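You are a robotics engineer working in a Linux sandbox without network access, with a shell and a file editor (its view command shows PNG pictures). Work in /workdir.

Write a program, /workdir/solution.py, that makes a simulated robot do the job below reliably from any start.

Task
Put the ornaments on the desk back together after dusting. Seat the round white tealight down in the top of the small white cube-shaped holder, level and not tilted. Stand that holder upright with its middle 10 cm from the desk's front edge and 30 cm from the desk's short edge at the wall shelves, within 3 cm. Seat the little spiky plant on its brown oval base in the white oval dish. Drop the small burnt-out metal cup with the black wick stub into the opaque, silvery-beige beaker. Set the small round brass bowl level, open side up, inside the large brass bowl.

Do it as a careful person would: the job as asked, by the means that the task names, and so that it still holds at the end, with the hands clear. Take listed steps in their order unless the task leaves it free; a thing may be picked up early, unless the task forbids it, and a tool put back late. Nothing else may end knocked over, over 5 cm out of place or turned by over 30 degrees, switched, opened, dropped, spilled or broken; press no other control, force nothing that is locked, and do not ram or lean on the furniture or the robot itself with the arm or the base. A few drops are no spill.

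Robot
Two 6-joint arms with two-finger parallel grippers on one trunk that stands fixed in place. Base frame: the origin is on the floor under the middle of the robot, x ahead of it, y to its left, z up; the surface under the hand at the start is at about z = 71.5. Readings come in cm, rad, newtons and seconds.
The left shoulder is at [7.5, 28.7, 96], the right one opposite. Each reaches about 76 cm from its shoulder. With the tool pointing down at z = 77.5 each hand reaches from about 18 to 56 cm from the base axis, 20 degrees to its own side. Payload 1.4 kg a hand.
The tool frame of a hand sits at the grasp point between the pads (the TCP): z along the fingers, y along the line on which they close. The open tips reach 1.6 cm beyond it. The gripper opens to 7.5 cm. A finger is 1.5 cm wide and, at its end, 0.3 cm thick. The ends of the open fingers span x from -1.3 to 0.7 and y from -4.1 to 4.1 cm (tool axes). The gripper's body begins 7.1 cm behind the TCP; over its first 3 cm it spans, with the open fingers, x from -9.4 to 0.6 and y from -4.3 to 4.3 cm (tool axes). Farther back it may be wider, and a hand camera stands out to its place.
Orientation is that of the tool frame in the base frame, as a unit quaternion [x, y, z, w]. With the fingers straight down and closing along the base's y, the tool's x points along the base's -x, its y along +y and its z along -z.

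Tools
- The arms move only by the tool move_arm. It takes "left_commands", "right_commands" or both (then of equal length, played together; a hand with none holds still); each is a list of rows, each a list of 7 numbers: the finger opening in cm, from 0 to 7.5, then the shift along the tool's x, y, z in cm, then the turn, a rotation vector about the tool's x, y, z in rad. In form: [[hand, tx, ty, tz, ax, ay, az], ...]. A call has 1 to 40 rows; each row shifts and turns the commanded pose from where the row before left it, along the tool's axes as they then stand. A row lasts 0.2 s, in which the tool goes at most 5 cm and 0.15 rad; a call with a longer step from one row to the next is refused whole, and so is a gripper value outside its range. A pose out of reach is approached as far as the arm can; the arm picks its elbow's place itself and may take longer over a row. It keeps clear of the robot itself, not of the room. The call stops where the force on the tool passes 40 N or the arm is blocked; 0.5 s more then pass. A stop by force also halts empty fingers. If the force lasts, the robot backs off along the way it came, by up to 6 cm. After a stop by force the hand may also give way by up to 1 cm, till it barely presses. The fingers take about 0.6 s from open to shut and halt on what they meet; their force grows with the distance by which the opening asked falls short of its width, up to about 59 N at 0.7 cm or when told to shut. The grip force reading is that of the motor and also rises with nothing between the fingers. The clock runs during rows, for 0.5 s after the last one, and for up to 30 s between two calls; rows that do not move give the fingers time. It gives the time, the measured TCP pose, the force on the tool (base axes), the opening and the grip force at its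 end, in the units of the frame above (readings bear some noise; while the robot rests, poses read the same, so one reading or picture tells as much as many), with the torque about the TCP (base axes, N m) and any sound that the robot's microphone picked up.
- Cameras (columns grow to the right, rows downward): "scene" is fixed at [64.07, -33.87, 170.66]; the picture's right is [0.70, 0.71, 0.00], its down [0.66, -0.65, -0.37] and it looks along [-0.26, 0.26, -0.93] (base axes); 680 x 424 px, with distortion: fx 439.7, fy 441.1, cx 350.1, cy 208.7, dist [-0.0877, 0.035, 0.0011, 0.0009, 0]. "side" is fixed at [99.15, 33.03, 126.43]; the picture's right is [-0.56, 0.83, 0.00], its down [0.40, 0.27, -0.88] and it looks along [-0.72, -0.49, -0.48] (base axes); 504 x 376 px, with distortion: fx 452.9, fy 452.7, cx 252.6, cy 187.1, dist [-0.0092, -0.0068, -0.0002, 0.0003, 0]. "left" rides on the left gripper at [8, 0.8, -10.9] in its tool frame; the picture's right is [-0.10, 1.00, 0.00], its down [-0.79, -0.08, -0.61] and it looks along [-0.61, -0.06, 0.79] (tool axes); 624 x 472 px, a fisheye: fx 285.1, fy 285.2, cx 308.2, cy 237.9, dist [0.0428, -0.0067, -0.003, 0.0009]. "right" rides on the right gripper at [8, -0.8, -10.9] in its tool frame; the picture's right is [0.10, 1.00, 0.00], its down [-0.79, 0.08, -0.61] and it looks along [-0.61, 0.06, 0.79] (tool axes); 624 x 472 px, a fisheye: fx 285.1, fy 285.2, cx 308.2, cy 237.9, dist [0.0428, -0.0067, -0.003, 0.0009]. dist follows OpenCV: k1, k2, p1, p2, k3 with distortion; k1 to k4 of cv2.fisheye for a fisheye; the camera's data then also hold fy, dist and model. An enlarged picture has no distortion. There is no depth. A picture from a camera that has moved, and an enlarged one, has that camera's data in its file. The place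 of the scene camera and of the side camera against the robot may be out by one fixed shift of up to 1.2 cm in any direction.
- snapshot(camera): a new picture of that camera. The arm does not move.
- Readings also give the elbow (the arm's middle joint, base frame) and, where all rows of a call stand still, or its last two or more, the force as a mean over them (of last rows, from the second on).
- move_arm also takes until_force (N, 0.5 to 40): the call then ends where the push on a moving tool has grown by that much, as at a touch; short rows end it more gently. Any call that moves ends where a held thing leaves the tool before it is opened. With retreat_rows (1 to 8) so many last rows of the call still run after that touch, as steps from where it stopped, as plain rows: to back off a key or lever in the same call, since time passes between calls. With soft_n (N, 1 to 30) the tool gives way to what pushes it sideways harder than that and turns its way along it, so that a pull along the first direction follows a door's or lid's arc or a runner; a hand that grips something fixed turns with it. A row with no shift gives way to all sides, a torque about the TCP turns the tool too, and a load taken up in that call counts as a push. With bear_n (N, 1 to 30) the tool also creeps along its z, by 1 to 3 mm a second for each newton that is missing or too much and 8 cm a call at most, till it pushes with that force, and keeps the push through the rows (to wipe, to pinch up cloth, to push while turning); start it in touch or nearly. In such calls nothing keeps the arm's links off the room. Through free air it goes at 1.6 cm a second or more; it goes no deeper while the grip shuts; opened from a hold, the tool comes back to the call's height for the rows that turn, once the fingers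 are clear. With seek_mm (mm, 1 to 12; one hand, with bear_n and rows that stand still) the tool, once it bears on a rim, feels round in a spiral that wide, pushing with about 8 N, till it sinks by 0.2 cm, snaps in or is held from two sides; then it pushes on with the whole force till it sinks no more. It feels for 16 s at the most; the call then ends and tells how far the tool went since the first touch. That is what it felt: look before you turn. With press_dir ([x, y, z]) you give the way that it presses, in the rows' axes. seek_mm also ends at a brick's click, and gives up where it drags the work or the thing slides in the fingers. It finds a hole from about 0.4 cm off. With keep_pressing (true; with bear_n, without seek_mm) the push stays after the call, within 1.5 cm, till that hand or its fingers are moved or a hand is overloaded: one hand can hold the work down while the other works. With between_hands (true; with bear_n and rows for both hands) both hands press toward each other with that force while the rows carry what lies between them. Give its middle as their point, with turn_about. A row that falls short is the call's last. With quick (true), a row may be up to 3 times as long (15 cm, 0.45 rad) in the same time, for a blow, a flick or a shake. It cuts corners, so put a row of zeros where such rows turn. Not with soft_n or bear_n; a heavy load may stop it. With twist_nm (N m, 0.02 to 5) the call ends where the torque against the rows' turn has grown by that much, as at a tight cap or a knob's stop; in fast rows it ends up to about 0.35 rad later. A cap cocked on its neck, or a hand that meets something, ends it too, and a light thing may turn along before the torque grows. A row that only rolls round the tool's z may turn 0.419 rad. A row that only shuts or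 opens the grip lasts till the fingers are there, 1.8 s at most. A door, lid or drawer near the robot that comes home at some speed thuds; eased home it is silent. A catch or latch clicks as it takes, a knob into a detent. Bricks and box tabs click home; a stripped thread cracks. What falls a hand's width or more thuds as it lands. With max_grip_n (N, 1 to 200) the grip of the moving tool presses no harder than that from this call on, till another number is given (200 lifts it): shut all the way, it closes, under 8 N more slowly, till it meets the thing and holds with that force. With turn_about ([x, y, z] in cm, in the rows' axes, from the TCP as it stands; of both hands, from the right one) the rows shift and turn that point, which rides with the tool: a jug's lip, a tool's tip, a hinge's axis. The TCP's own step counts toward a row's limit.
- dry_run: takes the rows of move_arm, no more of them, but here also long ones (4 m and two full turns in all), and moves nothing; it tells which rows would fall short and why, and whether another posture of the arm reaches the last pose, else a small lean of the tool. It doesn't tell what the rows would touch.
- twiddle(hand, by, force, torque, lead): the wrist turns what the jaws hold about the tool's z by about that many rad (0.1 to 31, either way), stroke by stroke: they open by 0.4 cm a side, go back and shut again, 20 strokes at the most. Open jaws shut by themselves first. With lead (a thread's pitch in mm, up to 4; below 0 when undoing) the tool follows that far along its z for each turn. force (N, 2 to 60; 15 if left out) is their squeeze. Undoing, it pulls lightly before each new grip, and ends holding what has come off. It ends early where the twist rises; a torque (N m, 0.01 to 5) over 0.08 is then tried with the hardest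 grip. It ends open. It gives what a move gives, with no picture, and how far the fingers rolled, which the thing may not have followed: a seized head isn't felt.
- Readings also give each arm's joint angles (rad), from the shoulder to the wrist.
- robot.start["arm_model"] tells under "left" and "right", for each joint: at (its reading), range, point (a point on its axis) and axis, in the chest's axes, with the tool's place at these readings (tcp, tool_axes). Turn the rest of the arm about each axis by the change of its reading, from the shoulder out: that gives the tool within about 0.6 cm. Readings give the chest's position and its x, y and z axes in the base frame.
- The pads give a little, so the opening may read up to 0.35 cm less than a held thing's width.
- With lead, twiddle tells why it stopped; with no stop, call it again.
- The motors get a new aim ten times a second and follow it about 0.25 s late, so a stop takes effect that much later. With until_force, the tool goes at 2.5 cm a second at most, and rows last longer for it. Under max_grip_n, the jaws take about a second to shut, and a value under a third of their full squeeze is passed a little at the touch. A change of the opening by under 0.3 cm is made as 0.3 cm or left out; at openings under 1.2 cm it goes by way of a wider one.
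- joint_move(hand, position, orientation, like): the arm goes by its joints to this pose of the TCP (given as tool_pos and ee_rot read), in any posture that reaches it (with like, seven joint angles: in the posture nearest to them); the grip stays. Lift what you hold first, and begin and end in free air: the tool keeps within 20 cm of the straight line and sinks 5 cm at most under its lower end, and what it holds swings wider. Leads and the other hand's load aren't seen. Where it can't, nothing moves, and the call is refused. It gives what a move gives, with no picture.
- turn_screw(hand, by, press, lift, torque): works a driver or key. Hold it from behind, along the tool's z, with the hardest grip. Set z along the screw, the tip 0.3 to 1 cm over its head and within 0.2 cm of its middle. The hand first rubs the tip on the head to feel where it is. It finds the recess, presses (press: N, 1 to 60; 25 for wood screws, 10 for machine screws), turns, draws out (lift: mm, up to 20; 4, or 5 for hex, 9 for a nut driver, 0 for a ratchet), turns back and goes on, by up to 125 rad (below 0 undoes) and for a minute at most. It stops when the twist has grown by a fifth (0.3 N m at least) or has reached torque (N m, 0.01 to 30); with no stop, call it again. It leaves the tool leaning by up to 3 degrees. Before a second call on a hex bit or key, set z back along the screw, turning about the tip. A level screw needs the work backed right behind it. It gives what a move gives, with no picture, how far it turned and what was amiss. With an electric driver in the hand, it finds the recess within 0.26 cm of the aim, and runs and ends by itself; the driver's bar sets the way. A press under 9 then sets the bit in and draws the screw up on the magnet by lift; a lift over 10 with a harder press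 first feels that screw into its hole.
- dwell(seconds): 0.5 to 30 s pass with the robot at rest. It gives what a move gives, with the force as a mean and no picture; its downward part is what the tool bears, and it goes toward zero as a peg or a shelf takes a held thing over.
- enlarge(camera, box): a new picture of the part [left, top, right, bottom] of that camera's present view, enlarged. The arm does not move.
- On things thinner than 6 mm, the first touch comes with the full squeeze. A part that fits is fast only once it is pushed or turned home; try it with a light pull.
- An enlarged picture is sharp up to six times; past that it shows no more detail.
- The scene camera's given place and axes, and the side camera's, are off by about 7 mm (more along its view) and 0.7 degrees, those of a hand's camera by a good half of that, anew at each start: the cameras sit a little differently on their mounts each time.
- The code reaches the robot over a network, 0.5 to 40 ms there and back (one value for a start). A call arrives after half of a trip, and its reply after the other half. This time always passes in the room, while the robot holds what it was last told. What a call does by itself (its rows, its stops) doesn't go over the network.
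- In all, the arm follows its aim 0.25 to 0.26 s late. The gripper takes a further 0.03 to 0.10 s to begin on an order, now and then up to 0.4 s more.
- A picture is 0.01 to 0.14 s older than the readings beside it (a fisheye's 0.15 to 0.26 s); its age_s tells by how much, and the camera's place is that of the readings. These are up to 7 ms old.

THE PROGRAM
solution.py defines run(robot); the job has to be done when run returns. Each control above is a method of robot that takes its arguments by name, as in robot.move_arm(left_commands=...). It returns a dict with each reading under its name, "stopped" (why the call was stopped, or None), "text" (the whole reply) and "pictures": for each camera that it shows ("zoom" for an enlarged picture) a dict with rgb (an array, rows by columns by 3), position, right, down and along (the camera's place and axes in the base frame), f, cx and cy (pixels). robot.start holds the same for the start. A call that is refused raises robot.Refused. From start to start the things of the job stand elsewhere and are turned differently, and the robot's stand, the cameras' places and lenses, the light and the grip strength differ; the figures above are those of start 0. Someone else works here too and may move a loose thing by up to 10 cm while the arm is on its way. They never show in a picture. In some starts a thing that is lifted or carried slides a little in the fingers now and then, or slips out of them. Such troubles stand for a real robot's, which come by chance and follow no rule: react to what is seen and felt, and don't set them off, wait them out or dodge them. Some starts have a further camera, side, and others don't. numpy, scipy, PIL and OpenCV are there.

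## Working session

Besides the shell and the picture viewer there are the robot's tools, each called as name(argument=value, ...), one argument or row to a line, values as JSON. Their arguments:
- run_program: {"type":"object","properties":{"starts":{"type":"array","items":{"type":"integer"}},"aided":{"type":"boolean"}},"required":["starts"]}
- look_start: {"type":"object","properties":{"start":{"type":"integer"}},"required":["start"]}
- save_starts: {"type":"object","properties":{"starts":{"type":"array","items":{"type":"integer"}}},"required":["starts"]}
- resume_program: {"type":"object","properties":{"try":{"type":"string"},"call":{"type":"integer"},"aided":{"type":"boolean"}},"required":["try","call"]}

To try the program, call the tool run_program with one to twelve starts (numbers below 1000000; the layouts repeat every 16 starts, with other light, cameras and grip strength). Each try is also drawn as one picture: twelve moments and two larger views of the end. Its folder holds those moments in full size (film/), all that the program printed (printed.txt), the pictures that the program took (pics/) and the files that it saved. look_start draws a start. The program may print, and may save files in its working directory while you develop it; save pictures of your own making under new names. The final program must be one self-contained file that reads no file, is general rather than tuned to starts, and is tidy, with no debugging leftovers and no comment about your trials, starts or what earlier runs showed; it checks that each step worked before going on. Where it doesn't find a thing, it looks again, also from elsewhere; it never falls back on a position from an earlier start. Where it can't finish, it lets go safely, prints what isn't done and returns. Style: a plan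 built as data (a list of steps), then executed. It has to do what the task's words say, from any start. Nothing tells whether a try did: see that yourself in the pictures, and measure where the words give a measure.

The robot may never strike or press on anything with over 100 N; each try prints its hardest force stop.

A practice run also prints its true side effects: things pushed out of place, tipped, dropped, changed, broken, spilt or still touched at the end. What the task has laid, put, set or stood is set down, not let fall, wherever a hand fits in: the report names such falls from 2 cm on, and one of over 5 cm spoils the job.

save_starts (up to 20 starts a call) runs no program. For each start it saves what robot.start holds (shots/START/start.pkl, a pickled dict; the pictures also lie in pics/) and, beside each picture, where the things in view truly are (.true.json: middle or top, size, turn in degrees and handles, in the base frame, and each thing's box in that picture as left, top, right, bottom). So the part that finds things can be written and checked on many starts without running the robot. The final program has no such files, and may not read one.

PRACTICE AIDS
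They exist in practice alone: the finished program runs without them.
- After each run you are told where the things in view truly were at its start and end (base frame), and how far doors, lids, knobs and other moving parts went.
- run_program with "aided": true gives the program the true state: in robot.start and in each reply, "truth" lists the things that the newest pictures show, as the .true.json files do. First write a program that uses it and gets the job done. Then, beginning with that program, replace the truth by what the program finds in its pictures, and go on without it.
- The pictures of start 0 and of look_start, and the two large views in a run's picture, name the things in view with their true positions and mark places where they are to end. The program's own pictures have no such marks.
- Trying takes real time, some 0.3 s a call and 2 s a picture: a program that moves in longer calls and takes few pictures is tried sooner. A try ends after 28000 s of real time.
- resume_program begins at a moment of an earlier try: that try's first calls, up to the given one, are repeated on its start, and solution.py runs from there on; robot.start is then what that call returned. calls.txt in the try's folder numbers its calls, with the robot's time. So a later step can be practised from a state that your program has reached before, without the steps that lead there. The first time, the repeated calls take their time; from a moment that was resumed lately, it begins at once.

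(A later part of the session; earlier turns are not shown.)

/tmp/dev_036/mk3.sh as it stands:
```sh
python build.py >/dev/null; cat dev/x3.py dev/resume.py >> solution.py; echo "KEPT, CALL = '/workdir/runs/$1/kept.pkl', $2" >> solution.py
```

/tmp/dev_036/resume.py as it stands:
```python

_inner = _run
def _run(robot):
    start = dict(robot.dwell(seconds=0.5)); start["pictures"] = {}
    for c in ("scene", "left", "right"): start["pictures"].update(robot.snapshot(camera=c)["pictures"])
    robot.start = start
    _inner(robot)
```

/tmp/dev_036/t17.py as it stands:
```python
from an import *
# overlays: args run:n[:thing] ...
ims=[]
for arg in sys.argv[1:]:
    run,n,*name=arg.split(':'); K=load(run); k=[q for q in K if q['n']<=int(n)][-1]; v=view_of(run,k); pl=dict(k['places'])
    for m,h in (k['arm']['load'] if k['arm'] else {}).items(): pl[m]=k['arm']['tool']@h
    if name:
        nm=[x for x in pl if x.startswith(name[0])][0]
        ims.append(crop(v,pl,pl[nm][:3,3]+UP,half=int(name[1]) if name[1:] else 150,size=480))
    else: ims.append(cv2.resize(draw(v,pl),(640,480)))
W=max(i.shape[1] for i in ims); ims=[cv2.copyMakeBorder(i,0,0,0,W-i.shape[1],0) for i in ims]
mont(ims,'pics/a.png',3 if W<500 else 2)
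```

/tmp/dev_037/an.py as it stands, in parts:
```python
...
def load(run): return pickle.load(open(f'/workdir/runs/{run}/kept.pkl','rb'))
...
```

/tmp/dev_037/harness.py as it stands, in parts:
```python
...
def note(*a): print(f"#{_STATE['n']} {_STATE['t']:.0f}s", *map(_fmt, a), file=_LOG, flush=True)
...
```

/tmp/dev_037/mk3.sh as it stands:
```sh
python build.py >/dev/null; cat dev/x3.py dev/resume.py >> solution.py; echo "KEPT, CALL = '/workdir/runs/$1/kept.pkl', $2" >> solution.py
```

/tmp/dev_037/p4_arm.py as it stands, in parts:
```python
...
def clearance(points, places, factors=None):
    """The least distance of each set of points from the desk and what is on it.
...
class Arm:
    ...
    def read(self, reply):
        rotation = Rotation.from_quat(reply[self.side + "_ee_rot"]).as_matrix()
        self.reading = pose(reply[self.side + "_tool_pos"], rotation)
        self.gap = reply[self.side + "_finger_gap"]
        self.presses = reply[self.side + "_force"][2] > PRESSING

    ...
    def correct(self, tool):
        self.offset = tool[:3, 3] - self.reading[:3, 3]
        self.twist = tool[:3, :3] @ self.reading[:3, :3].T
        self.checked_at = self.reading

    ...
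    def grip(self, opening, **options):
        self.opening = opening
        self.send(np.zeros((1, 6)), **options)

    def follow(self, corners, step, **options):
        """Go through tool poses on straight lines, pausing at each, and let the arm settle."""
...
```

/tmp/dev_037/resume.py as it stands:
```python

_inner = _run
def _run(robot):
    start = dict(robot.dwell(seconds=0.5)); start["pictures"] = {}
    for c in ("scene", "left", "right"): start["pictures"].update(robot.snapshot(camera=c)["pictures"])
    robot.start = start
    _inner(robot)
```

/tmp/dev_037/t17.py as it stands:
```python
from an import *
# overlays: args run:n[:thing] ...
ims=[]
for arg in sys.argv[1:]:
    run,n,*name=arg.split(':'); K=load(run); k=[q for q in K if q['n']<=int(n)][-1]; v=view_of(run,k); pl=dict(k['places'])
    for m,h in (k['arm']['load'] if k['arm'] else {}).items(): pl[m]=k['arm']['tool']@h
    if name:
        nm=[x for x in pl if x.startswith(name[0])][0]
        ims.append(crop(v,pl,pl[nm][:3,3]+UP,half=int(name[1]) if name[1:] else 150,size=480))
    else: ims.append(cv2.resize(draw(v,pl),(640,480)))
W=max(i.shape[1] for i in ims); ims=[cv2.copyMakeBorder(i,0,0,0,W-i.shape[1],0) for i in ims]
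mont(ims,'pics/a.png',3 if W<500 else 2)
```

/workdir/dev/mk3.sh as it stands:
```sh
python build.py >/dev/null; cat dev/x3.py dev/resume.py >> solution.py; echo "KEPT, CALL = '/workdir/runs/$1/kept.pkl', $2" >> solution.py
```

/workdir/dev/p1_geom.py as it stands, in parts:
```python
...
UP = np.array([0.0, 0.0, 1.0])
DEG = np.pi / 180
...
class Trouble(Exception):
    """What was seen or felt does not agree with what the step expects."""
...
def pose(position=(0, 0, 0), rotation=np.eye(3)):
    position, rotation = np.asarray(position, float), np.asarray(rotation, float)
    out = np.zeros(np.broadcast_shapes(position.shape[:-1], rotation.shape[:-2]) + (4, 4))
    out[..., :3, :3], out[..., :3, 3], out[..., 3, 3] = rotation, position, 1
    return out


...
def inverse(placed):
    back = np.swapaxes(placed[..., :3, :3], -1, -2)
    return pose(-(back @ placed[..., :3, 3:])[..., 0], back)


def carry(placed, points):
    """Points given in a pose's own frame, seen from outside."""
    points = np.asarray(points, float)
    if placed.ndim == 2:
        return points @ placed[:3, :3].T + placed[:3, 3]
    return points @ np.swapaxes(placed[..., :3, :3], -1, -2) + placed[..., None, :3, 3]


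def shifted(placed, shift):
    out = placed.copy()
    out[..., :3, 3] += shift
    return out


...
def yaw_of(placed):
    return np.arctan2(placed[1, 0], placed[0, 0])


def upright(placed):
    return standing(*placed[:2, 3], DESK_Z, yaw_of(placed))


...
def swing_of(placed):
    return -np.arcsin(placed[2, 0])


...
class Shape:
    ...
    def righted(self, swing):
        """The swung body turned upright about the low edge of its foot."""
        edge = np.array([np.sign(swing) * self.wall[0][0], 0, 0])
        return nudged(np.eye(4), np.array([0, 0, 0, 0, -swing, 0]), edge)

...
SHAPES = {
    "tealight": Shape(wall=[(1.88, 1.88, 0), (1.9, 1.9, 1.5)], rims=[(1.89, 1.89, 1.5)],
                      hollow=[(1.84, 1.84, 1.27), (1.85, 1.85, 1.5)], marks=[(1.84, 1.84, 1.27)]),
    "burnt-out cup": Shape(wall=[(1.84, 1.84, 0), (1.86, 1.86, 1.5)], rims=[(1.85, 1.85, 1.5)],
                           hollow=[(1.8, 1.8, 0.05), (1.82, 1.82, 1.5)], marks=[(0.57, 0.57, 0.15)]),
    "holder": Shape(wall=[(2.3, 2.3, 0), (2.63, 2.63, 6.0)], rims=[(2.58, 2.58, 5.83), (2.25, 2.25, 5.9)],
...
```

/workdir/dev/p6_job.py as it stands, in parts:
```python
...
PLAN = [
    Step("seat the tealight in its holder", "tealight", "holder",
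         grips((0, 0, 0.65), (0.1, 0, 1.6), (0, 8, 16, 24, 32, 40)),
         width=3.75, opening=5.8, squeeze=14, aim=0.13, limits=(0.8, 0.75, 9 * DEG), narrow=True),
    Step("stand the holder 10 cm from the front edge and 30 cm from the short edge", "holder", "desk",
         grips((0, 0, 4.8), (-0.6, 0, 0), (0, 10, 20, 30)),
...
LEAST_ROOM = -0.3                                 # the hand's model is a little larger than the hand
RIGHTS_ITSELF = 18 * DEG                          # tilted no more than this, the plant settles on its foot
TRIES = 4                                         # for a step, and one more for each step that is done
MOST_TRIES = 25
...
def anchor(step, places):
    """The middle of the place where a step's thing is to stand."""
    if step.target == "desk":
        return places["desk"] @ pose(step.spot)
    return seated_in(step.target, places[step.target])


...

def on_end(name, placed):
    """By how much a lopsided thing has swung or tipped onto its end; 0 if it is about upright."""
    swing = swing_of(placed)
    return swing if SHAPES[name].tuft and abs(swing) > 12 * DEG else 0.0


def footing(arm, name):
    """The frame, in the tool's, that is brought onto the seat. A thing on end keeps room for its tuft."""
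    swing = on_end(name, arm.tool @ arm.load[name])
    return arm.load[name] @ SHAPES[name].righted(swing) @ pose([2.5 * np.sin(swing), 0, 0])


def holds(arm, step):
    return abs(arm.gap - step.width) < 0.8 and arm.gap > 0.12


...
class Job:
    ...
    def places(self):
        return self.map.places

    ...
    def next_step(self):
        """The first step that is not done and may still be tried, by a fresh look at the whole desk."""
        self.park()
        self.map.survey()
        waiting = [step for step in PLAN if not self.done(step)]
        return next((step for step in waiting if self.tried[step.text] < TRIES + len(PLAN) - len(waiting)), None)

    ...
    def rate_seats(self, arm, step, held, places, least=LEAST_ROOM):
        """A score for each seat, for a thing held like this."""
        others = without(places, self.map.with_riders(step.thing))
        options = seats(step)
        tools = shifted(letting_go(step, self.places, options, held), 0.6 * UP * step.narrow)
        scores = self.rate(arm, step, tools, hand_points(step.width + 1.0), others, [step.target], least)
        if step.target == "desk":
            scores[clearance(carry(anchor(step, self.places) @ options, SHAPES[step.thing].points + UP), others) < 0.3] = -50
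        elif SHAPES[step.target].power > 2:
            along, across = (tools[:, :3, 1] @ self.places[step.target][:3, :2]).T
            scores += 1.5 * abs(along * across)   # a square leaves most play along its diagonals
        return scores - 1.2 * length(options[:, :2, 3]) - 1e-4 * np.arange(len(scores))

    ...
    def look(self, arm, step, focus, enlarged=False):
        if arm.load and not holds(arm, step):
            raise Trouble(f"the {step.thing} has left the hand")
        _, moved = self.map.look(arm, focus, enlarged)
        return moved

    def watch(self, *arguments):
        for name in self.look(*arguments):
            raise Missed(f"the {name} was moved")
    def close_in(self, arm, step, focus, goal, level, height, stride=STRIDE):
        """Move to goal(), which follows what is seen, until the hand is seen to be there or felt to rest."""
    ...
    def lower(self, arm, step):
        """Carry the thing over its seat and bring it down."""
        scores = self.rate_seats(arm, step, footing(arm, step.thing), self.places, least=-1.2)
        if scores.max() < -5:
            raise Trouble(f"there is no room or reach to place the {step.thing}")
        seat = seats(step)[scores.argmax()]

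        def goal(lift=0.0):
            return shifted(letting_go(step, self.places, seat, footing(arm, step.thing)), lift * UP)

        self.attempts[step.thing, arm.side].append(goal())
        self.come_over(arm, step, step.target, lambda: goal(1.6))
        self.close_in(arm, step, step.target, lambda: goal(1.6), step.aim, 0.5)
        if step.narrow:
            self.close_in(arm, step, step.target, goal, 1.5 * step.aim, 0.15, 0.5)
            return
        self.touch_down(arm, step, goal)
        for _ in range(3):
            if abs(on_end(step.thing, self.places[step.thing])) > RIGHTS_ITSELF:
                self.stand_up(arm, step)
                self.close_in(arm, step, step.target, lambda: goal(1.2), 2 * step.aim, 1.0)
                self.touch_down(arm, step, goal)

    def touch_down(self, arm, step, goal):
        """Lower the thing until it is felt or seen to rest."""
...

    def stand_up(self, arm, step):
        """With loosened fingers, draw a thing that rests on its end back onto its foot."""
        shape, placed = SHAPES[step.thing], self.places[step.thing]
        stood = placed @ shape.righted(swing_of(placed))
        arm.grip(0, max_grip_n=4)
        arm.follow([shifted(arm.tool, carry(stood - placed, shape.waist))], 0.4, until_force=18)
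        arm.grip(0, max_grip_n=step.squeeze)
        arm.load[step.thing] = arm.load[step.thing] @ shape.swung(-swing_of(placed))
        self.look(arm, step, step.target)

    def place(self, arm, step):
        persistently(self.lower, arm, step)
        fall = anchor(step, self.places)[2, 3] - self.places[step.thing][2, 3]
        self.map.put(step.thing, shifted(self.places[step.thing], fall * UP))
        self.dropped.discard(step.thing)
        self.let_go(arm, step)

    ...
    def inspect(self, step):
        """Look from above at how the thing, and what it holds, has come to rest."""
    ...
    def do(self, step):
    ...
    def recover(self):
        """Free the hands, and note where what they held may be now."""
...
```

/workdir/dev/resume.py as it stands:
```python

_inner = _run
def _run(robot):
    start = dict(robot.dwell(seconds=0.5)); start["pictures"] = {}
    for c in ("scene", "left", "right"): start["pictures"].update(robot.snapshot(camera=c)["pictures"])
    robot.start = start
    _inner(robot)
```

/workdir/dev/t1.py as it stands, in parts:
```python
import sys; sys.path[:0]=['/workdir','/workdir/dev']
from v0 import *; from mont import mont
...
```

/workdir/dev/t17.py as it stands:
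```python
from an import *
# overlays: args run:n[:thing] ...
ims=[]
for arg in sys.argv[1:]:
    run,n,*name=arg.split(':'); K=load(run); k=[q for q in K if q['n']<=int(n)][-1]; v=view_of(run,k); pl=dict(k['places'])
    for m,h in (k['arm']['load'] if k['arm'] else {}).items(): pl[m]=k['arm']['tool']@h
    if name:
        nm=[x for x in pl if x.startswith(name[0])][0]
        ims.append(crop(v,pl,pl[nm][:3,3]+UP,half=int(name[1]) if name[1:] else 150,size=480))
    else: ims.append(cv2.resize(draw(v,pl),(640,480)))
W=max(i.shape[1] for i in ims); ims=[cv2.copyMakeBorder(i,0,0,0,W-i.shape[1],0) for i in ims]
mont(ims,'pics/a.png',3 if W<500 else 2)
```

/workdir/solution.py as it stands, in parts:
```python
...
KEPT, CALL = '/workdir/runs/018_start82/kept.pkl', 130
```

View /workdir/runs/038_start82/film.png

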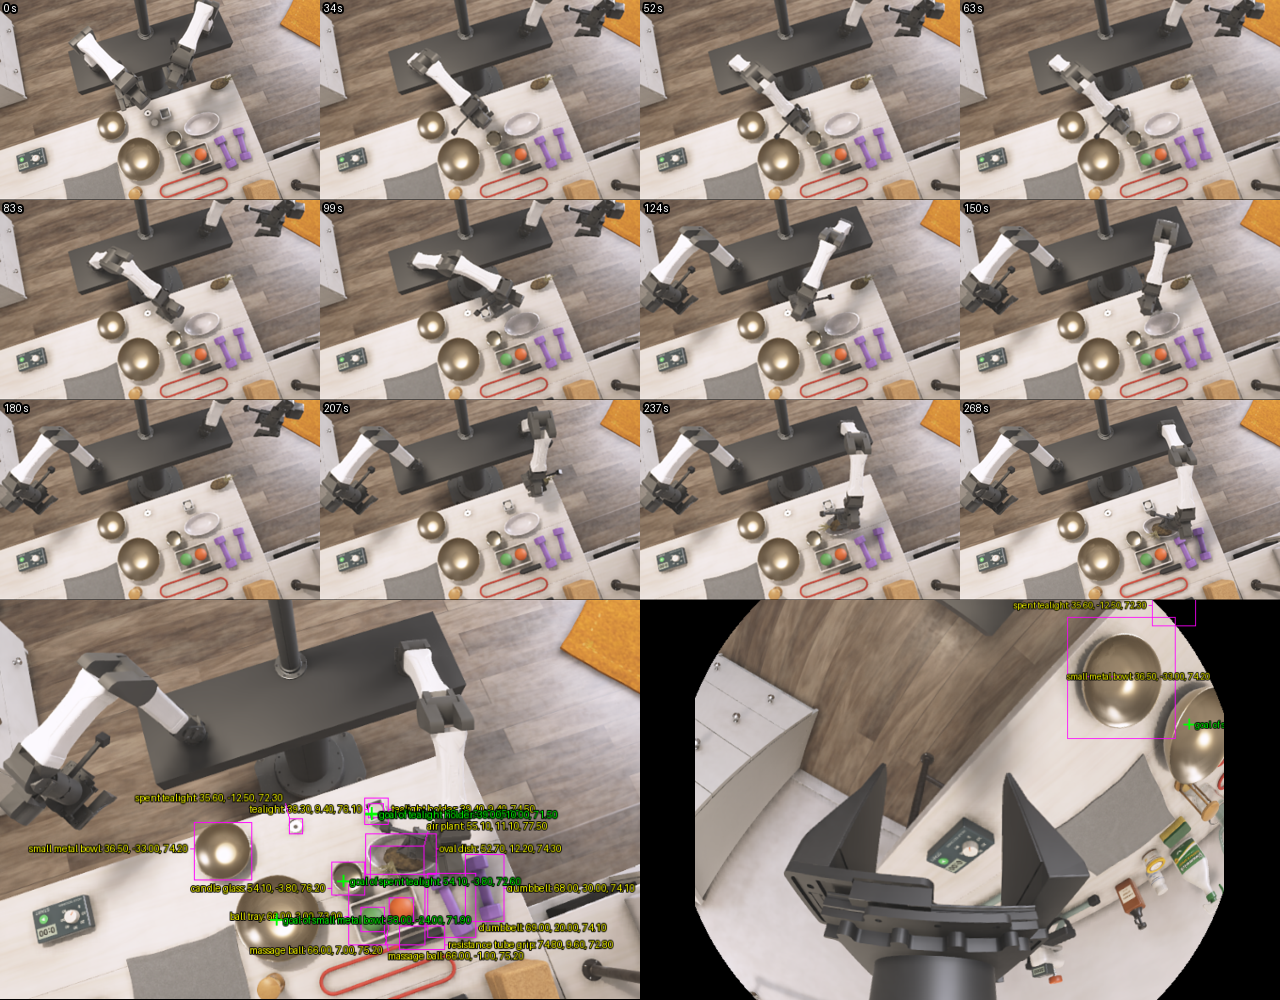

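```bash
cd /workdir && cat dev/an.py; cat > dev/t49.py <<'EOF'
from an import *
run=sys.argv[1]
for k in load(run):
    T={x['name']:x for x in k['truth'] or []}
    p=T.get('air plant'); d=T.get('oval dish')
    P=k['places']
    print(k['n'],k['tag'],p and (p['centre'],p['yaw'],p.get('tilt')),d and (d['centre'],d['yaw']),'| est',P['plant'][:3,3] if 'plant' in P else None,'plant' in P and np.array([yaw_of(P['plant']),swing_of(P['plant']),np.arcsin(P['plant'][2,1])])/DEG, k['arm'] and (k['arm']['tool'][:3,3],k['arm']['tool'][:3,1],k['arm']['tool'][:3,2]))
EOF
python dev/t49.py 038_start82; python dev/t17.py 038_start82:6:plant 038_start82:25:plant 038_start82:29:plant
```

```text
from common import *
HALF={'tealight':.85,'burnt-out cup':.75,'holder':3.0,'small bowl':2.67,'large bowl':3.75,'beaker':4.75,'dish':2.75,'plant':5.75}
def load(run): return pickle.load(open(f'/workdir/runs/{run}/kept.pkl','rb'))
def tru(k): return {NAMES[t['name']]:np.r_[t['centre'][:2],t['foot_top_z'][0],t['tilt'],t['yaw']] for t in k['truth'] or [] if t['name'] in NAMES and 'centre' in t}
def view_of(run,k,mask=True):
    files=sorted(glob.glob(f'/workdir/runs/{run}/pics/*.png')); files=[f for f in files if not os.path.basename(f).startswith('000')]
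    pics=[]
    for d in k['pics']:
        p=Picture({**d,'rgb':cv2.imread(files[d['index']-1])[...,::-1].copy()})
        if k['arm'] and mask:
            a=Arm.__new__(Arm); a.gap=k['arm']['gap']; a.mount=k['arm']['mount']; a.without_hand(p)
        pics.append(p)
    v=View(pics[:1],k['camera'].copy())
    for p in pics[1:]: v.add(p)
    return v
def crop(v,places,point,i=-1,half=150,size=520,names=None):
    p=v.pictures[i]; k=size/(2*half); u=(v.pixels(p,point)*k).astype(int); h=size//2; H,W=(np.array(p.free.shape)*k).astype(int); u=np.clip(u,[0,0],[W,H])
    return cv2.copyMakeBorder(draw(v,places,p,k,names),h,h,h,h,0)[u[1]:u[1]+size,u[0]:u[0]+size]
if __name__=='__main__':
    run=sys.argv[1]; K=load(run); T0=tru(K[0]); off=np.mean([K[0]['places'][n][:2,3]-T0[n][:2] for n in T0 if n in K[0]['places']],0)
    for k in K:
        a=k['arm']
        if a and a['load']:
            n=list(a['load'])[0]; T=tru(k); e=a['tool']@a['load'][n]; c=CONTAINERS.get(n)
            if n not in T: continue
            o=k['places'][c][:2,3]-T[c][:2] if c in T else off
            print(k['n'],n[:6],'err',np.r_[e[:2,3]-o,e[2,3]]-T[n][:3],'tilt',round(tilt_of(e)/DEG,1),T[n][3],'held',a['load'][n][:3,3],'read-true z',round(a['reading'][2,3]-T[n][2],2),len(k['pics']))
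6 look ([51.5, 13.3, 84.4], -105.0, 55) ([51.3, 12.9, 74.3], 92.0) | est [51.44 18.58 82.34] [-111.44   52.16   -8.87] (array([51.06, 14.88, 85.91]), array([-0.99,  0.13, -0.05]), array([ 0.04, -0.11, -0.99]))
8 look ([51.1, 9.1, 84.1], -91.0, 54) ([51.3, 12.9, 74.3], 92.0) | est [50.79 14.49 81.05] [-94.26  55.28  -2.35] (array([50.48, 10.67, 85.52]), array([-0.98,  0.07, -0.18]), array([ 0.17, -0.13, -0.98]))
10 look ([51.3, 8.9, 82.3], -92.0, 54) ([51.3, 12.9, 74.3], 92.0) | est [51.56 14.27 79.27] [-93.8   55.67   1.6 ] (array([50.59, 10.5 , 83.71]), array([-0.95,  0.17, -0.25]), array([ 0.23, -0.15, -0.96]))
17 look ([50.8, 9.4, 79.7], -94.0, 54) ([51.9, 12.7, 74.3], 83.0) | est [50.92 14.66 76.41] [-95.91  54.96  -0.26] (array([50.14, 10.91, 80.96]), array([-0.96,  0.16, -0.22]), array([ 0.2 , -0.15, -0.97]))
19 look ([51.1, 9.3, 79.7], -97.0, 55) ([51.9, 12.7, 74.3], 83.0) | est [51.5  14.56 76.57] [-98.77  55.82  -0.02] (array([50.48, 10.81, 81.05]), array([-0.95,  0.22, -0.22]), array([ 0.19, -0.14, -0.97]))
21 look ([51.6, 8.8, 78.5], -95.0, 54) ([51.8, 12.3, 74.8], 83.0) | est [52.08 14.19 75.18] [-96.97  54.49   1.06] (array([51.01, 10.54, 79.73]), array([-0.95,  0.21, -0.24]), array([ 0.21, -0.16, -0.96]))
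23 look ([51.5, 8.8, 78.5], -101.0, 53) ([52.2, 12.1, 74.8], 76.0) | est [52.55 13.91 75.18] [-102.07   53.72    2.58] (array([50.94, 10.5 , 79.74]), array([-0.91,  0.33, -0.26]), array([ 0.2 , -0.2 , -0.96]))
25 look ([51.6, 8.7, 78.5], -104.0, 53) ([52.4, 12.0, 74.8], 73.0) | est [52.74 13.78 75.17] [-105.31   53.63    2.17] (array([51.01, 10.45, 79.75]), array([-0.89,  0.37, -0.26]), array([ 0.19, -0.21, -0.96]))
29 look ([53.1, 13.2, 78.0], -118.0, 9) ([52.7, 12.2, 74.3], 70.0) | est [52.98 14.36 72.39] [-111.43    2.22    7.65] (array([51.76, 14.56, 78.62]), array([-0.89,  0.38, -0.25]), array([ 0.17, -0.24, -0.96]))
```

View /workdir/pics/a.png

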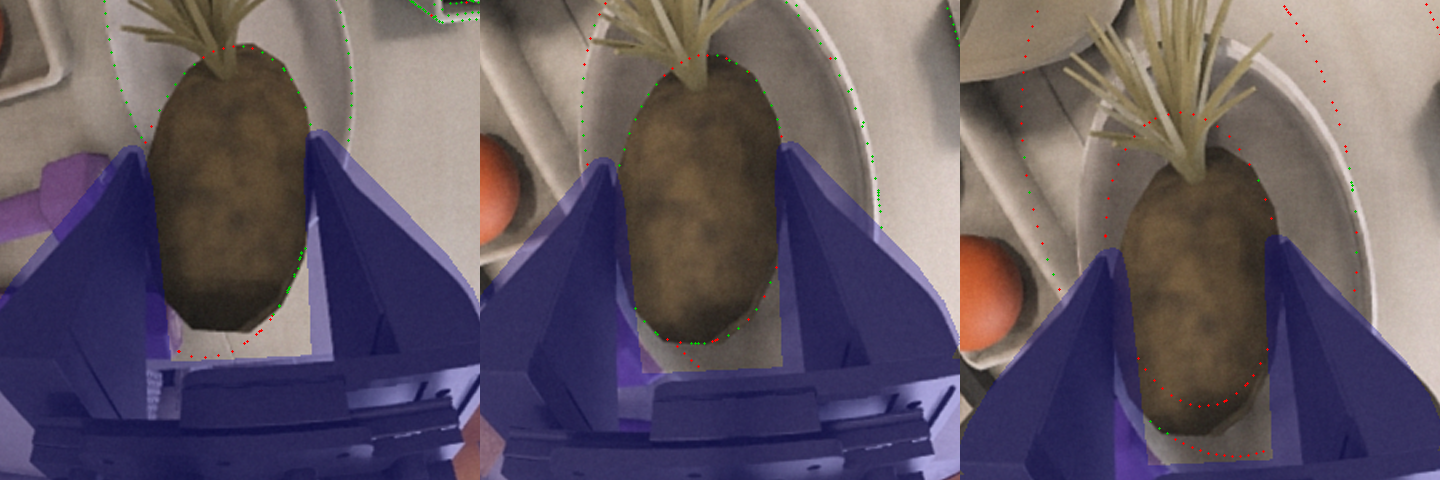

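```bash
cd /workdir && cat > /tmp/e2.py <<'EOF'
import sys; sys.path.insert(0,'/workdir/dev'); from ed import sub
s=open('/workdir/dev/p6_job.py').read()
a=s.index('def on_end'); b=s.index('def holds')
s=s[:a]+'''def on_end(name, placed):
    """By how much a lopsided thing has swung or tipped onto its end; 0 if it would settle on its foot."""
    swing = swing_of(placed)
    return swing if SHAPES[name].tuft and abs(swing) > 22 * DEG else 0.0


def footing(arm, name):
    """The frame, in the tool's, in which the load will stand once it is upright."""
    held, swing = arm.load[name], swing_of(arm.tool @ arm.load[name])
    return held @ SHAPES[name].righted(swing) if SHAPES[name].tuft and abs(swing) > 10 * DEG else held


'''+s[b:]
a=s.index('    def stand_up'); b=s.index('    def place(self')
s=s[:a]+'''    def stand_up(self, arm, step):
        """With loosened fingers, draw a thing that rests on its end back onto its foot."""
        held = arm.load[step.thing]
        hinge = carry(inverse(held), UP)
        draw = carry(arm.tool @ footing(arm, step.thing), hinge) - carry(arm.tool, UP)
        arm.load[step.thing] = pose(UP) @ pose(rotation=footing(arm, step.thing)[:3, :3]) @ pose(-hinge)
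        arm.grip(0, max_grip_n=4)
        arm.follow([shifted(arm.tool, draw - 0.4 * UP)], 0.4, until_force=18)
        self.look(arm, step, None)

'''+s[b:]
open('/workdir/dev/p6_job.py','w').write(s)
sub('p6_job.py','''        for _ in range(3):
            if abs(on_end(step.thing, self.places[step.thing])) > RIGHTS_ITSELF:
                self.stand_up(arm, step)
                self.close_in(arm, step, step.target, lambda: goal(1.2), 2 * step.aim, 1.0)
                self.touch_down(arm, step, goal)
''','''        for _ in range(2):
            if on_end(step.thing, self.places[step.thing]):
                self.stand_up(arm, step)
''')
sub('p6_job.py','''RIGHTS_ITSELF = 18 * DEG                          # tilted no more than this, the plant settles on its foot
''','')
sub('p6_job.py','''        _, moved = self.map.look(arm, focus, enlarged)
        return moved
''','''        _, moved = self.map.look(arm, focus, enlarged)
        if arm.load and step.target != "desk" and on_end(step.thing, self.places[step.thing]):
            raise Trouble(f"the {step.thing} hangs on end and has to be stood up on the desk")
        return moved
''')
sub('p6_job.py','''            scores[clearance(carry(anchor(step, self.places) @ options, SHAPES[step.thing].points + UP), others) < 0.3] = -50
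''','''            body = carry(arm.load.get(step.thing, held), SHAPES[step.thing].points)
            scores[clearance(carry(shifted(tools, 1.5 * UP), body), others) < 0.3] = -50
''')
EOF
python /tmp/e2.py; cat > dev/x3.py <<'EOF'

def _run(robot):
    job = Job(robot); k = [k for k in pickle.load(open(KEPT, "rb")) if k["n"] == CALL][0]
    step = PLAN[2]; job.step = step; m = job.map; m.places = dict(k["places"]); m.last_seen = dict(m.places)
    m.contents = {"tealight": inverse(m.places["holder"]) @ m.places["tealight"]}
    K = pickle.load(open(KEPT, "rb")); m.fixed_pose = K[0]["camera"]
    a = k["arm"]; arm = [x for x in job.arms if x.side == a["side"]][0]
    arm.mount = a["mount"]; arm.seen_mounts = [(0.8, a["mount"])]; arm.correct(a["tool"]); arm.load = dict(a["load"]); arm.opening = 0
    job.taken_from = K[0]["places"]["plant"][:3, 3]
    for i in range(4):
        try:
            if i == 0:
                job.look(arm, step, None); job.place(arm, step); job.inspect(step)
            else:
                if job.next_step() is not step: break
                job.do(step)
        except Trouble as trouble:
            print("Setback", trouble); note("TROUBLE", trouble); job.recover()
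        else: break
EOF
bash dev/mk3.sh 018_start82 130
```

```text
(no output)
```

resume_program(
  try="018_start82",
  call=130,
  aided=true,
)

```text
start 82: the program ran to its end; ended at 323 s after 66 calls; force stops 0; side effects: none; picture: runs/039_start82/film.png
truly, at the start (base frame, cm): tealight middle [42.0, -10.5, 72.3], turned 64.0 degrees; tealight holder top [39.6, -3.7, 75.3], turned 178.0 degrees; tealight holder middle [39.6, -3.7, 74.5], turned 178.0 degrees; desk top [71.5, -35.0, 71.5], turned -90.0 degrees; air plant middle [33.4, 30.6, 77.2], turned 90.0 degrees; white dish top [51.3, 12.9, 72.1], turned 92.0 degrees; spent tealight middle [35.6, -12.5, 72.3], turned -100.0 degrees; candle glass middle [54.1, -3.8, 76.2], turned 7.0 degrees; small metal bowl middle [36.5, -33.0, 74.2], turned 6.0 degrees; metal bowl top [58.0, -24.0, 71.9], turned -90.0 degrees; oval dish middle [51.3, 12.9, 74.3], turned 92.0 degrees; large metal bowl middle [58.0, -24.0, 75.2], turned -90.0 degrees
truly, at the end (base frame, cm): tealight middle [39.3, 9.4, 76.1], turned 76.0 degrees; tealight holder top [39.4, 9.4, 75.3], turned -90.0 degrees; tealight holder middle [39.4, 9.4, 74.5], turned -90.0 degrees; desk top [71.5, -35.0, 71.5], turned -90.0 degrees; air plant middle [50.9, 12.4, 77.8], turned -83.0 degrees; spent tealight middle [35.6, -12.5, 72.3], turned -100.0 degrees; candle glass middle [54.1, -3.8, 76.2], turned 7.0 degrees; small metal bowl middle [36.5, -33.0, 74.2], turned 6.0 degrees; metal bowl top [58.0, -24.0, 71.9], turned -90.0 degrees; oval dish middle [51.2, 12.9, 74.3], turned 92.0 degrees; massage ball middle [66.0, 7.0, 75.2], turned -90.0 degrees; dumbbell middle [69.0, 20.0, 74.1], turned 5.0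 degrees; dumbbell middle [68.0, 30.0, 74.1], turned -6.0 degrees; ball tray middle [66.0, 3.0, 73.0], turned -90.0 degrees; massage ball middle [66.0, -1.0, 75.2], turned -90.0 degrees; resistance tube grip middle [74.8, 9.6, 72.8], turned -90.0 degrees
truly, parts that move: timer dial turns from 0 (shut) to 270 (open) degrees: 0 at the start, 0 to 0 on the way, 0 at the end
Setback the plant hangs on end and has to be stood up on the desk
```

```bash
cd /workdir && python dev/t49.py 039_start82 | cut -c1-210; grep -E "^   m" runs/039_start82/log.txt | head -24 | cut -c1-150
```

```text
6 look ([51.5, 13.3, 84.4], -105.0, 55) ([51.3, 12.9, 74.3], 92.0) | est [51.53 18.37 82.64] [-113.09   48.63   -9.62] (array([51.07, 14.88, 85.91]), array([-0.99,  0.13, -0.05]), array([ 0.04, -0.11, -0.99]))
9 look ([34.9, 25.5, 79.4], -109.0, 54) ([51.3, 12.9, 74.3], 92.0) | est [36.68 30.08 77.62] [-120.69   50.     -0.12] (array([34.63, 27.18, 80.93]), array([-0.88,  0.42, -0.22]), array([ 0.15, -0.2 , -0.97]))
11 look ([34.4, 26.1, 77.7], -108.0, 54) ([51.3, 12.9, 74.3], 92.0) | est [35.98 31.15 74.48] [-115.35   53.96   -1.94] (array([34.09, 27.77, 79.16]), array([-0.88,  0.42, -0.22]), array([ 0.15, -0.2 , -0.97]))
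14 look ([33.9, 26.1, 79.0], -115.0, 53) ([51.3, 12.9, 74.3], 92.0) | est [35.99 30.83 75.78] [-120.39   53.23   -1.09] (array([33.73, 27.76, 80.51]), array([-0.82,  0.53, -0.23]), array([ 0.13, -0.23, -0.96]))
16 look ([34.5, 25.9, 77.7], -113.0, 54) ([51.3, 12.9, 74.3], 92.0) | est [36.74 30.6  74.44] [-117.47   53.47    1.61] (array([34.26, 27.64, 79.11]), array([-0.8 ,  0.54, -0.28]), array([ 0.16, -0.25, -0.95]))
28 survey ([38.9, 31.5, 77.2], -122.0, 0) None | est [38.52 32.51 71.5 ] [-121.36    0.      0.  ] None
31 look ([38.9, 31.5, 77.2], -122.0, 0) ([51.3, 12.9, 74.3], 92.0) | est [38.6 32.5 71.5] [-121.63    0.      0.  ] (array([38.17, 32.78, 88.43]), array([-0.84,  0.54, -0.02]), array([-0.06, -0.14, -0.99]))
33 look ([38.9, 31.5, 77.2], -122.0, 0) ([51.3, 12.9, 74.3], 92.0) | est [38.6  32.54 71.5 ] [-121.91    0.      0.  ] (array([38.94, 32.61, 85.63]), array([-0.85,  0.52, -0.02]), array([-0.06, -0.13, -0.99]))
35 look ([38.9, 31.5, 77.2], -122.0, 0) ([51.3, 12.9, 74.3], 92.0) | est [38.59 32.54 71.5 ] [-121.83    0.      0.  ] (array([38.69, 32.65, 82.62]), array([-0.85,  0.53,  0.01]), array([-0.08, -0.12, -0.99]))
37 look ([38.9, 31.5, 77.2], -122.0, 0) ([51.3, 12.9, 74.3], 92.0) | est [38.59 32.54 71.5 ] [-121.76    0.      0.  ] (array([38.6 , 32.66, 80.11]), array([-0.85,  0.53,  0.01]), array([-0.08, -0.12, -0.99]))
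40 look ([38.9, 31.5, 77.2], -122.0, 0) ([51.3, 12.9, 74.3], 92.0) | est [38.58 32.51 71.5 ] [-121.39    0.      0.  ] (array([38.55, 32.62, 76.14]), array([-0.85,  0.52,  0.01]), array([-0.08, -0.12, -0.99]))
42 look ([38.7, 31.6, 77.3], -122.0, 0) ([51.3, 12.9, 74.3], 92.0) | est [38.48 32.56 71.5 ] [-120.69    0.      0.  ] (array([38.55, 32.64, 76.04]), array([-0.85,  0.53,  0.01]), array([-0.08, -0.12, -0.99]))
44 look ([38.2, 31.5, 79.2], -122.0, 1) ([51.3, 12.9, 74.3], 92.0) | est [37.66 32.47 73.6 ] [-121.75   -1.04   -3.38] (array([37.97, 32.5 , 78.07]), array([-0.85,  0.53,  0.03]), array([-0.11, -0.12, -0.99]))
47 look ([51.5, 13.4, 85.9], -97.0, 3) ([51.3, 12.9, 74.3], 92.0) | est [51.13 14.34 80.42] [-96.92  -0.41  -0.33] (array([51.16, 14.45, 84.91]), array([-0.99,  0.12, -0.04]), array([ 0.02, -0.14, -0.99]))
49 look ([51.5, 12.8, 83.2], -96.0, 3) ([51.3, 12.9, 74.3], 92.0) | est [51.21 13.73 77.68] [-96.49  -0.08  -0.28] (array([51.23, 13.82, 82.16]), array([-0.99,  0.11, -0.04]), array([ 0.02, -0.13, -0.99]))
51 look ([51.3, 12.7, 80.2], -97.0, 3) ([51.3, 12.9, 74.3], 92.0) | est [50.95 13.77 74.72] [-96.59   0.88  -2.18] (array([51.1 , 13.78, 79.17]), array([-0.99,  0.11, -0.04]), array([ 0.03, -0.12, -0.99]))
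54 look ([51.1, 12.7, 79.0], -96.0, 4) ([51.3, 12.9, 74.3], 92.0) | est [50.86 13.75 73.49] [-96.21   1.12  -1.4 ] (array([50.95, 13.75, 77.96]), array([-0.99,  0.11, -0.06]), array([ 0.04, -0.13, -0.99]))
56 look ([51.7, 12.4, 78.2], -97.0, 7) ([51.3, 12.9, 74.3], 92.0) | est [51.72 13.31 72.64] [-96.56   0.15   1.55] (array([51.59, 13.42, 77.1 ]), array([-0.99,  0.11, -0.11]), array([ 0.09, -0.15, -0.98]))
58 look ([51.6, 12.5, 78.0], -96.0, 7) ([51.3, 12.9, 74.3], 92.0) | est [51.59 13.31 72.49] [-96.39  -0.58   1.13] (array([51.5 , 13.48, 76.94]), array([-0.99,  0.11, -0.1 ]), array([ 0.08, -0.17, -0.98]))
60 look ([51.7, 12.5, 78.0], -96.0, 6) ([51.3, 12.9, 74.3], 92.0) | est [51.6  13.26 72.49] [-96.42  -1.18   0.84] (array([51.54, 13.47, 76.94]), array([-0.99,  0.11, -0.1 ]), array([ 0.08, -0.17, -0.98]))
65 look ([50.9, 12.4, 77.8], -83.0, 0) ([51.2, 12.9, 74.3], 92.0) | est [50.55 13.54 72.42] [-82.91   2.4   -1.73] (array([51.73, 17.74, 90.3 ]), array([-1.  , -0.04, -0.01]), array([ 0.02, -0.22, -0.98]))
66 down ([50.9, 12.4, 77.8], -83.0, 0) ([51.2, 12.9, 74.3], 92.0) | est [50.55 13.54 72.42] [-82.91   2.4   -1.73] (array([51.73, 17.74, 90.3 ]), array([-1.  , -0.04, -0.01]), array([ 0.02, -0.22, -0.98]))
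   m7 l n=3 g=0.0 d=[0. 0. 0.] pos=[51.52, 13.57, 85.61] F=[-3.0, 1.8, -0.5] gap=5.54 gf=27.9   
   m8 l n=20 g=0.0 d=[-8.43 20.46  1.98] pos=[34.84, 26.22, 80.48] F=[0.0, -0.1, 1.5] gap=5.54 gf=27.1   
   m10 l n=6 g=0.0 d=[-0.58  1.22  1.71] pos=[34.29, 26.85, 78.67] F=[-0.1, -0.4, 3.2] gap=5.54 gf=27.9   
   m12 l n=6 g=0.0 d=[ 0.54  0.05 -1.26] pos=[33.1, 26.69, 78.94] F=[0.2, -0.3, -2.7] gap=5.54 gf=27.4   
   m13 l n=5 g=0.0 d=[-0.31 -0.92 -0.91] pos=[33.94, 26.75, 80.05] F=[-0.4, 1.5, -2.9] gap=5.54 gf=27.6   
   m15 l n=9 g=0.0 d=[-0.14  0.53  2.07] pos=[34.46, 26.67, 78.67] F=[-0.1, -1.1, 2.0] gap=5.54 gf=27.0   
   m17 l n=1 g=0.0 d=[0. 0. 0.] pos=[34.45, 26.64, 78.66] F=[1.2, 0.5, 2.2] gap=5.6 gf=6.8   
   m18 l n=19 g=0.0 d=[-6.02  0.79  0.53] pos=[37.73, 31.68, 77.78] F=[0.6, -0.9, 1.0] gap=4.82 gf=9.9 stopped in row 19 (left hand): the held thing l
   m19 l n=1 g=6.9 d=[0. 0. 0.] pos=[37.8, 31.61, 77.85] F=[0.6, 0.3, 0.0] gap=6.91 gf=0.1   
   m20 l n=12 g=6.9 d=[  1.19  -2.21 -10.07] pos=[36.65, 31.88, 87.67] F=[1.5, -0.5, -1.7] gap=6.91 gf=0.1   
   m21 l n=16 g=6.9 d=[ -6.38  24.15 -15.8 ] pos=[18.09, 51.84, 99.33] F=[-1.9, -2.4, -1.6] gap=6.91 gf=0.0   
   m29 l n=1 g=7.5 d=[0. 0. 0.] pos=[18.1, 51.88, 99.35] F=[-1.6, -1.8, -1.8] gap=7.5 gf=0.0   
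   m30 l n=16 g=7.5 d=[  6.39 -28.01  11.71] pos=[38.38, 31.79, 88.24] F=[-4.6, -1.7, -0.5] gap=7.5 gf=0.0   
   m32 l n=7 g=7.5 d=[-0.49 -0.47  2.97] pos=[39.24, 31.57, 85.51] F=[-0.3, 0.5, 1.3] gap=7.5 gf=0.0   
   m34 l n=7 g=7.5 d=[-0.24  0.29  2.99] pos=[38.87, 31.61, 82.56] F=[0.0, 0.5, 0.9] gap=7.5 gf=0.1   
   m36 l n=6 g=7.5 d=[-0.27  0.01  2.49] pos=[38.76, 31.62, 80.04] F=[-1.0, 0.1, 1.6] gap=7.5 gf=0.1   
   m38 l n=7 g=7.5 d=[-0.4  -0.06  2.97] pos=[38.71, 31.66, 77.07] F=[-0.1, -0.2, 0.5] gap=7.5 gf=0.1   
   m39 l n=5 g=7.5 d=[-0.1  -0.12  1.03] pos=[38.69, 31.59, 76.02] F=[0.7, 0.6, 1.0] gap=7.5 gf=0.1   
   m41 l n=1 g=0.0 d=[0. 0. 0.] pos=[38.65, 31.62, 75.91] F=[-0.7, -0.4, 2.1] gap=5.56 gf=24.6   
   m43 l n=9 g=0.0 d=[ 0.43  0.03 -2.97] pos=[38.06, 31.5, 77.89] F=[0.6, 0.4, -2.0] gap=5.56 gf=25.2   
   m45 l n=9 g=0.0 d=[ 0.74  0.15 -4.44] pos=[38.12, 31.35, 82.42] F=[-0.7, 0.4, -2.2] gap=5.56 gf=24.4   
   m46 l n=20 g=0.0 d=[ 13.01 -18.23  -0.2 ] pos=[51.66, 13.18, 84.6] F=[-6.2, 1.5, -0.3] gap=5.56 gf=24.7   
   m48 l n=7 g=0.0 d=[0.28 0.2  3.06] pos=[51.66, 12.57, 81.9] F=[1.2, 1.0, 1.4] gap=5.56 gf=24.7   
   m50 l n=7 g=0.0 d=[-0.3   0.3   2.98] pos=[51.48, 12.55, 78.96] F=[-0.1, -0.5, 1.4] gap=5.56 gf=24.1   
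```

```bash
cd /workdir && bash dev/mk3.sh 036_start112 151; grep -n "" runs/032_start91/calls.txt | tail -3; python dev/t49.py 032_start91 | cut -c1-120 | tail -22;  python dev/t49.py 031_start91 | cut -c1-120 | awk '$1>140 && $1<215'
```

```text
160:160 239.9 s move_arm
161:161 240.8 s move_arm
162:162 240.8 s snapshot
5 look ([38.1, 30.1, 77.2], -115.0, 0) ([55.0, 20.0, 74.3], -90.0) | est [36.82 31.53 71.5 ] [-115.19    0.      0.  ] (
6 look ([38.1, 30.1, 77.2], -115.0, 0) ([55.0, 20.0, 74.3], -90.0) | est [36.83 31.51 71.5 ] [-115.14    0.      0.  ] (
15 look ([37.8, 29.4, 77.6], -117.0, 48) ([55.0, 20.0, 74.3], -90.0) | est [36.94 32.12 71.5 ] [-111.69    0.      0.  ]
20 look ([37.7, 29.3, 77.6], -116.0, 49) ([55.0, 20.0, 74.3], -90.0) | est [36.85 32.23 71.5 ] [-107.5    0.     0. ] (a
22 look ([37.7, 29.3, 77.6], -116.0, 49) ([55.0, 20.0, 74.3], -90.0) | est [36.88 32.3  71.5 ] [-106.78    0.      0.  ]
31 look ([38.2, 29.2, 77.6], -116.0, 49) ([55.0, 20.0, 74.3], -90.0) | est [37.17 32.28 71.5 ] [-106.73    0.      0.  ]
33 look ([38.2, 29.2, 77.6], -116.0, 49) ([55.0, 20.0, 74.3], -90.0) | est [37.27 32.28 71.5 ] [-107.2    0.     0. ] (a
154 survey ([56.2, 18.7, 76.7], -134.0, 58) None | est None False None
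157 look ([56.2, 18.7, 76.7], -134.0, 58) ([55.0, 20.0, 74.3], -90.0) | est None False (array([49.88, 28.36, 91.29]), ar
158 down ([56.2, 18.7, 76.7], -134.0, 58) ([55.0, 20.0, 74.3], -90.0) | est None False (array([49.88, 28.36, 91.29]), ar
161 look ([56.2, 18.7, 76.7], -134.0, 58) ([55.0, 20.0, 74.3], -90.0) | est None False (array([49.96, 27.28, 91.38]), ar
162 down ([56.2, 18.7, 76.7], -134.0, 58) ([55.0, 20.0, 74.3], -90.0) | est None False (array([49.96, 27.28, 91.38]), ar
165 look ([56.2, 18.7, 76.7], -134.0, 58) ([55.0, 20.0, 74.3], -90.0) | est None False (array([49.88, 19.64, 94.  ]), ar
166 down ([56.2, 18.7, 76.7], -134.0, 58) ([55.0, 20.0, 74.3], -90.0) | est None False (array([49.88, 19.64, 94.  ]), ar
169 look ([56.2, 18.7, 76.7], -134.0, 58) ([55.0, 20.0, 74.3], -90.0) | est None False (array([50.71, 35.12, 94.95]), ar
170 down ([56.2, 18.7, 76.7], -134.0, 58) ([55.0, 20.0, 74.3], -90.0) | est None False (array([50.71, 35.12, 94.95]), ar
173 look ([56.2, 18.7, 76.7], -134.0, 58) ([55.0, 20.0, 74.3], -90.0) | est None False (array([43.82, 22.61, 87.35]), ar
174 down ([56.2, 18.7, 76.7], -134.0, 58) ([55.0, 20.0, 74.3], -90.0) | est None False (array([43.82, 22.61, 87.35]), ar
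177 look ([56.2, 18.7, 76.7], -134.0, 58) ([55.0, 20.0, 74.3], -90.0) | est None False (array([41.49, 33.7 , 87.14]), ar
178 down ([56.2, 18.7, 76.7], -134.0, 58) ([55.0, 20.0, 74.3], -90.0) | est None False (array([41.49, 33.7 , 87.14]), ar
182 look ([56.2, 18.7, 76.7], -134.0, 58) ([55.0, 20.0, 74.3], -90.0) | est None False (array([47.87, -7.83, 94.68]), ar
183 down ([56.2, 18.7, 76.7], -134.0, 58) ([55.0, 20.0, 74.3], -90.0) | est None False (array([47.87, -7.83, 94.68]), ar
186 look ([56.2, 18.7, 76.7], -134.0, 58) ([55.0, 20.0, 74.3], -90.0) | est None False (array([39.84, -8.38, 87.72]), ar
187 down ([56.2, 18.7, 76.7], -134.0, 58) ([55.0, 20.0, 74.3], -90.0) | est None False (array([39.84, -8.38, 87.72]), ar
190 look ([56.2, 18.7, 76.7], -134.0, 58) None | est None False (array([ 51.37, -28.94,  90.07]), array([ 0.98, -0.21, -
191 down ([56.2, 18.7, 76.7], -134.0, 58) None | est None False (array([ 51.37, -28.94,  90.07]), array([ 0.98, -0.21, -
194 look ([56.2, 18.7, 76.7], -134.0, 58) None | est None False (array([ 42.09, -26.17,  87.36]), array([ 0.97, -0.24,  
195 down ([56.2, 18.7, 76.7], -134.0, 58) None | est None False (array([ 42.09, -26.17,  87.36]), array([ 0.97, -0.24,  
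198 look ([56.2, 18.7, 76.7], -134.0, 58) None | est None False (array([ 50.51, -24.72,  91.95]), array([ 0.98, -0.21,  
199 down ([56.2, 18.7, 76.7], -134.0, 58) None | est None False (array([ 50.51, -24.72,  91.95]), array([ 0.98, -0.21,  
202 look ([56.2, 18.7, 76.7], -134.0, 58) None | est None False (array([ 41.92, -30.4 ,  87.1 ]), array([ 0.97, -0.25, -
203 down ([56.2, 18.7, 76.7], -134.0, 58) None | est None False (array([ 41.92, -30.4 ,  87.1 ]), array([ 0.97, -0.25, -
207 look ([56.2, 18.7, 76.7], -134.0, 58) None | est None False (array([ 46.98, -45.92,  88.12]), array([-0.98,  0.21, -
208 down ([56.2, 18.7, 76.7], -134.0, 58) None | est None False (array([ 46.98, -45.92,  88.12]), array([-0.98,  0.21, -
211 look ([56.2, 18.7, 76.7], -134.0, 58) None | est None False (array([ 44.07, -44.17,  87.92]), array([-0.97,  0.25,  
212 down ([56.2, 18.7, 76.7], -134.0, 58) None | est None False (array([ 44.07, -44.17,  87.92]), array([-0.97,  0.25,  
```

resume_program(
  try="036_start112",
  call=151,
  aided=true,
)

```text
start 112: the program ran to its end; ended at 496 s after 151 calls; force stops 0; side effects: none; picture: runs/040_start112/film.png
truly, at the start (base frame, cm): tealight middle [51.4, 0.8, 72.3], turned 65.0 degrees; tealight holder top [33.1, -0.3, 75.3], turned -137.0 degrees; tealight holder middle [33.1, -0.3, 74.5], turned -137.0 degrees; air plant middle [33.7, 16.9, 77.2], turned -164.0 degrees; white dish top [50.0, 15.0, 72.1], turned -90.0 degrees; spent tealight middle [34.6, -14.8, 72.3], turned 110.0 degrees; candle glass middle [48.0, -10.8, 76.2], turned 127.0 degrees; small metal bowl middle [35.4, -41.9, 74.2], turned -177.0 degrees; metal bowl top [58.0, -29.0, 71.9], turned -90.0 degrees; oval dish middle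 [50.0, 15.0, 74.3], turned -90.0 degrees; large metal bowl middle [58.0, -29.0, 75.2], turned -90.0 degrees
truly, at the end (base frame, cm): tealight middle [39.3, 4.5, 76.1], turned -32.0 degrees; tealight holder top [39.3, 4.4, 75.3], turned 44.0 degrees; tealight holder middle [39.3, 4.4, 74.5], turned 44.0 degrees; desk top [71.5, -40.0, 71.5], turned -90.0 degrees; air plant middle [50.4, 14.5, 77.8], turned -86.0 degrees; spent tealight middle [34.6, -14.8, 72.3], turned 110.0 degrees; candle glass middle [48.0, -10.8, 76.2], turned 127.0 degrees; small metal bowl middle [35.4, -41.9, 74.2], turned -177.0 degrees; metal bowl top [58.0, -29.0, 71.9], turned -90.0 degrees; oval dish middle [50.0, 15.0, 74.3], turned -90.0 degrees; dumbbell middle [68.0, 25.0, 74.1], turned -6.0 degrees; dumbbell middle [69.0, 15.0, 74.1], turned 5.0 degrees; massage ball middle [66.0, 2.0, 75.2], turned -90.0 degrees; ball tray middle [66.0, -2.0, 73.0], turned -90.0 degrees; massage ball middle [66.0, -6.0, 75.2], turned -90.0 degrees; resistance tube grip middle [74.8, 4.6, 72.8], turned -90.0 degrees
truly, parts that move: timer dial turns from 0 (shut) to 270 (open) degrees: 0 at the start, 0 to 0 on the way, 0 at the end
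Setback the plant hangs on end and has to be stood up on the desk
Setback the plant hangs on end and has to be stood up on the desk
Setback the plant hangs on end and has to be stood up on the desk
```

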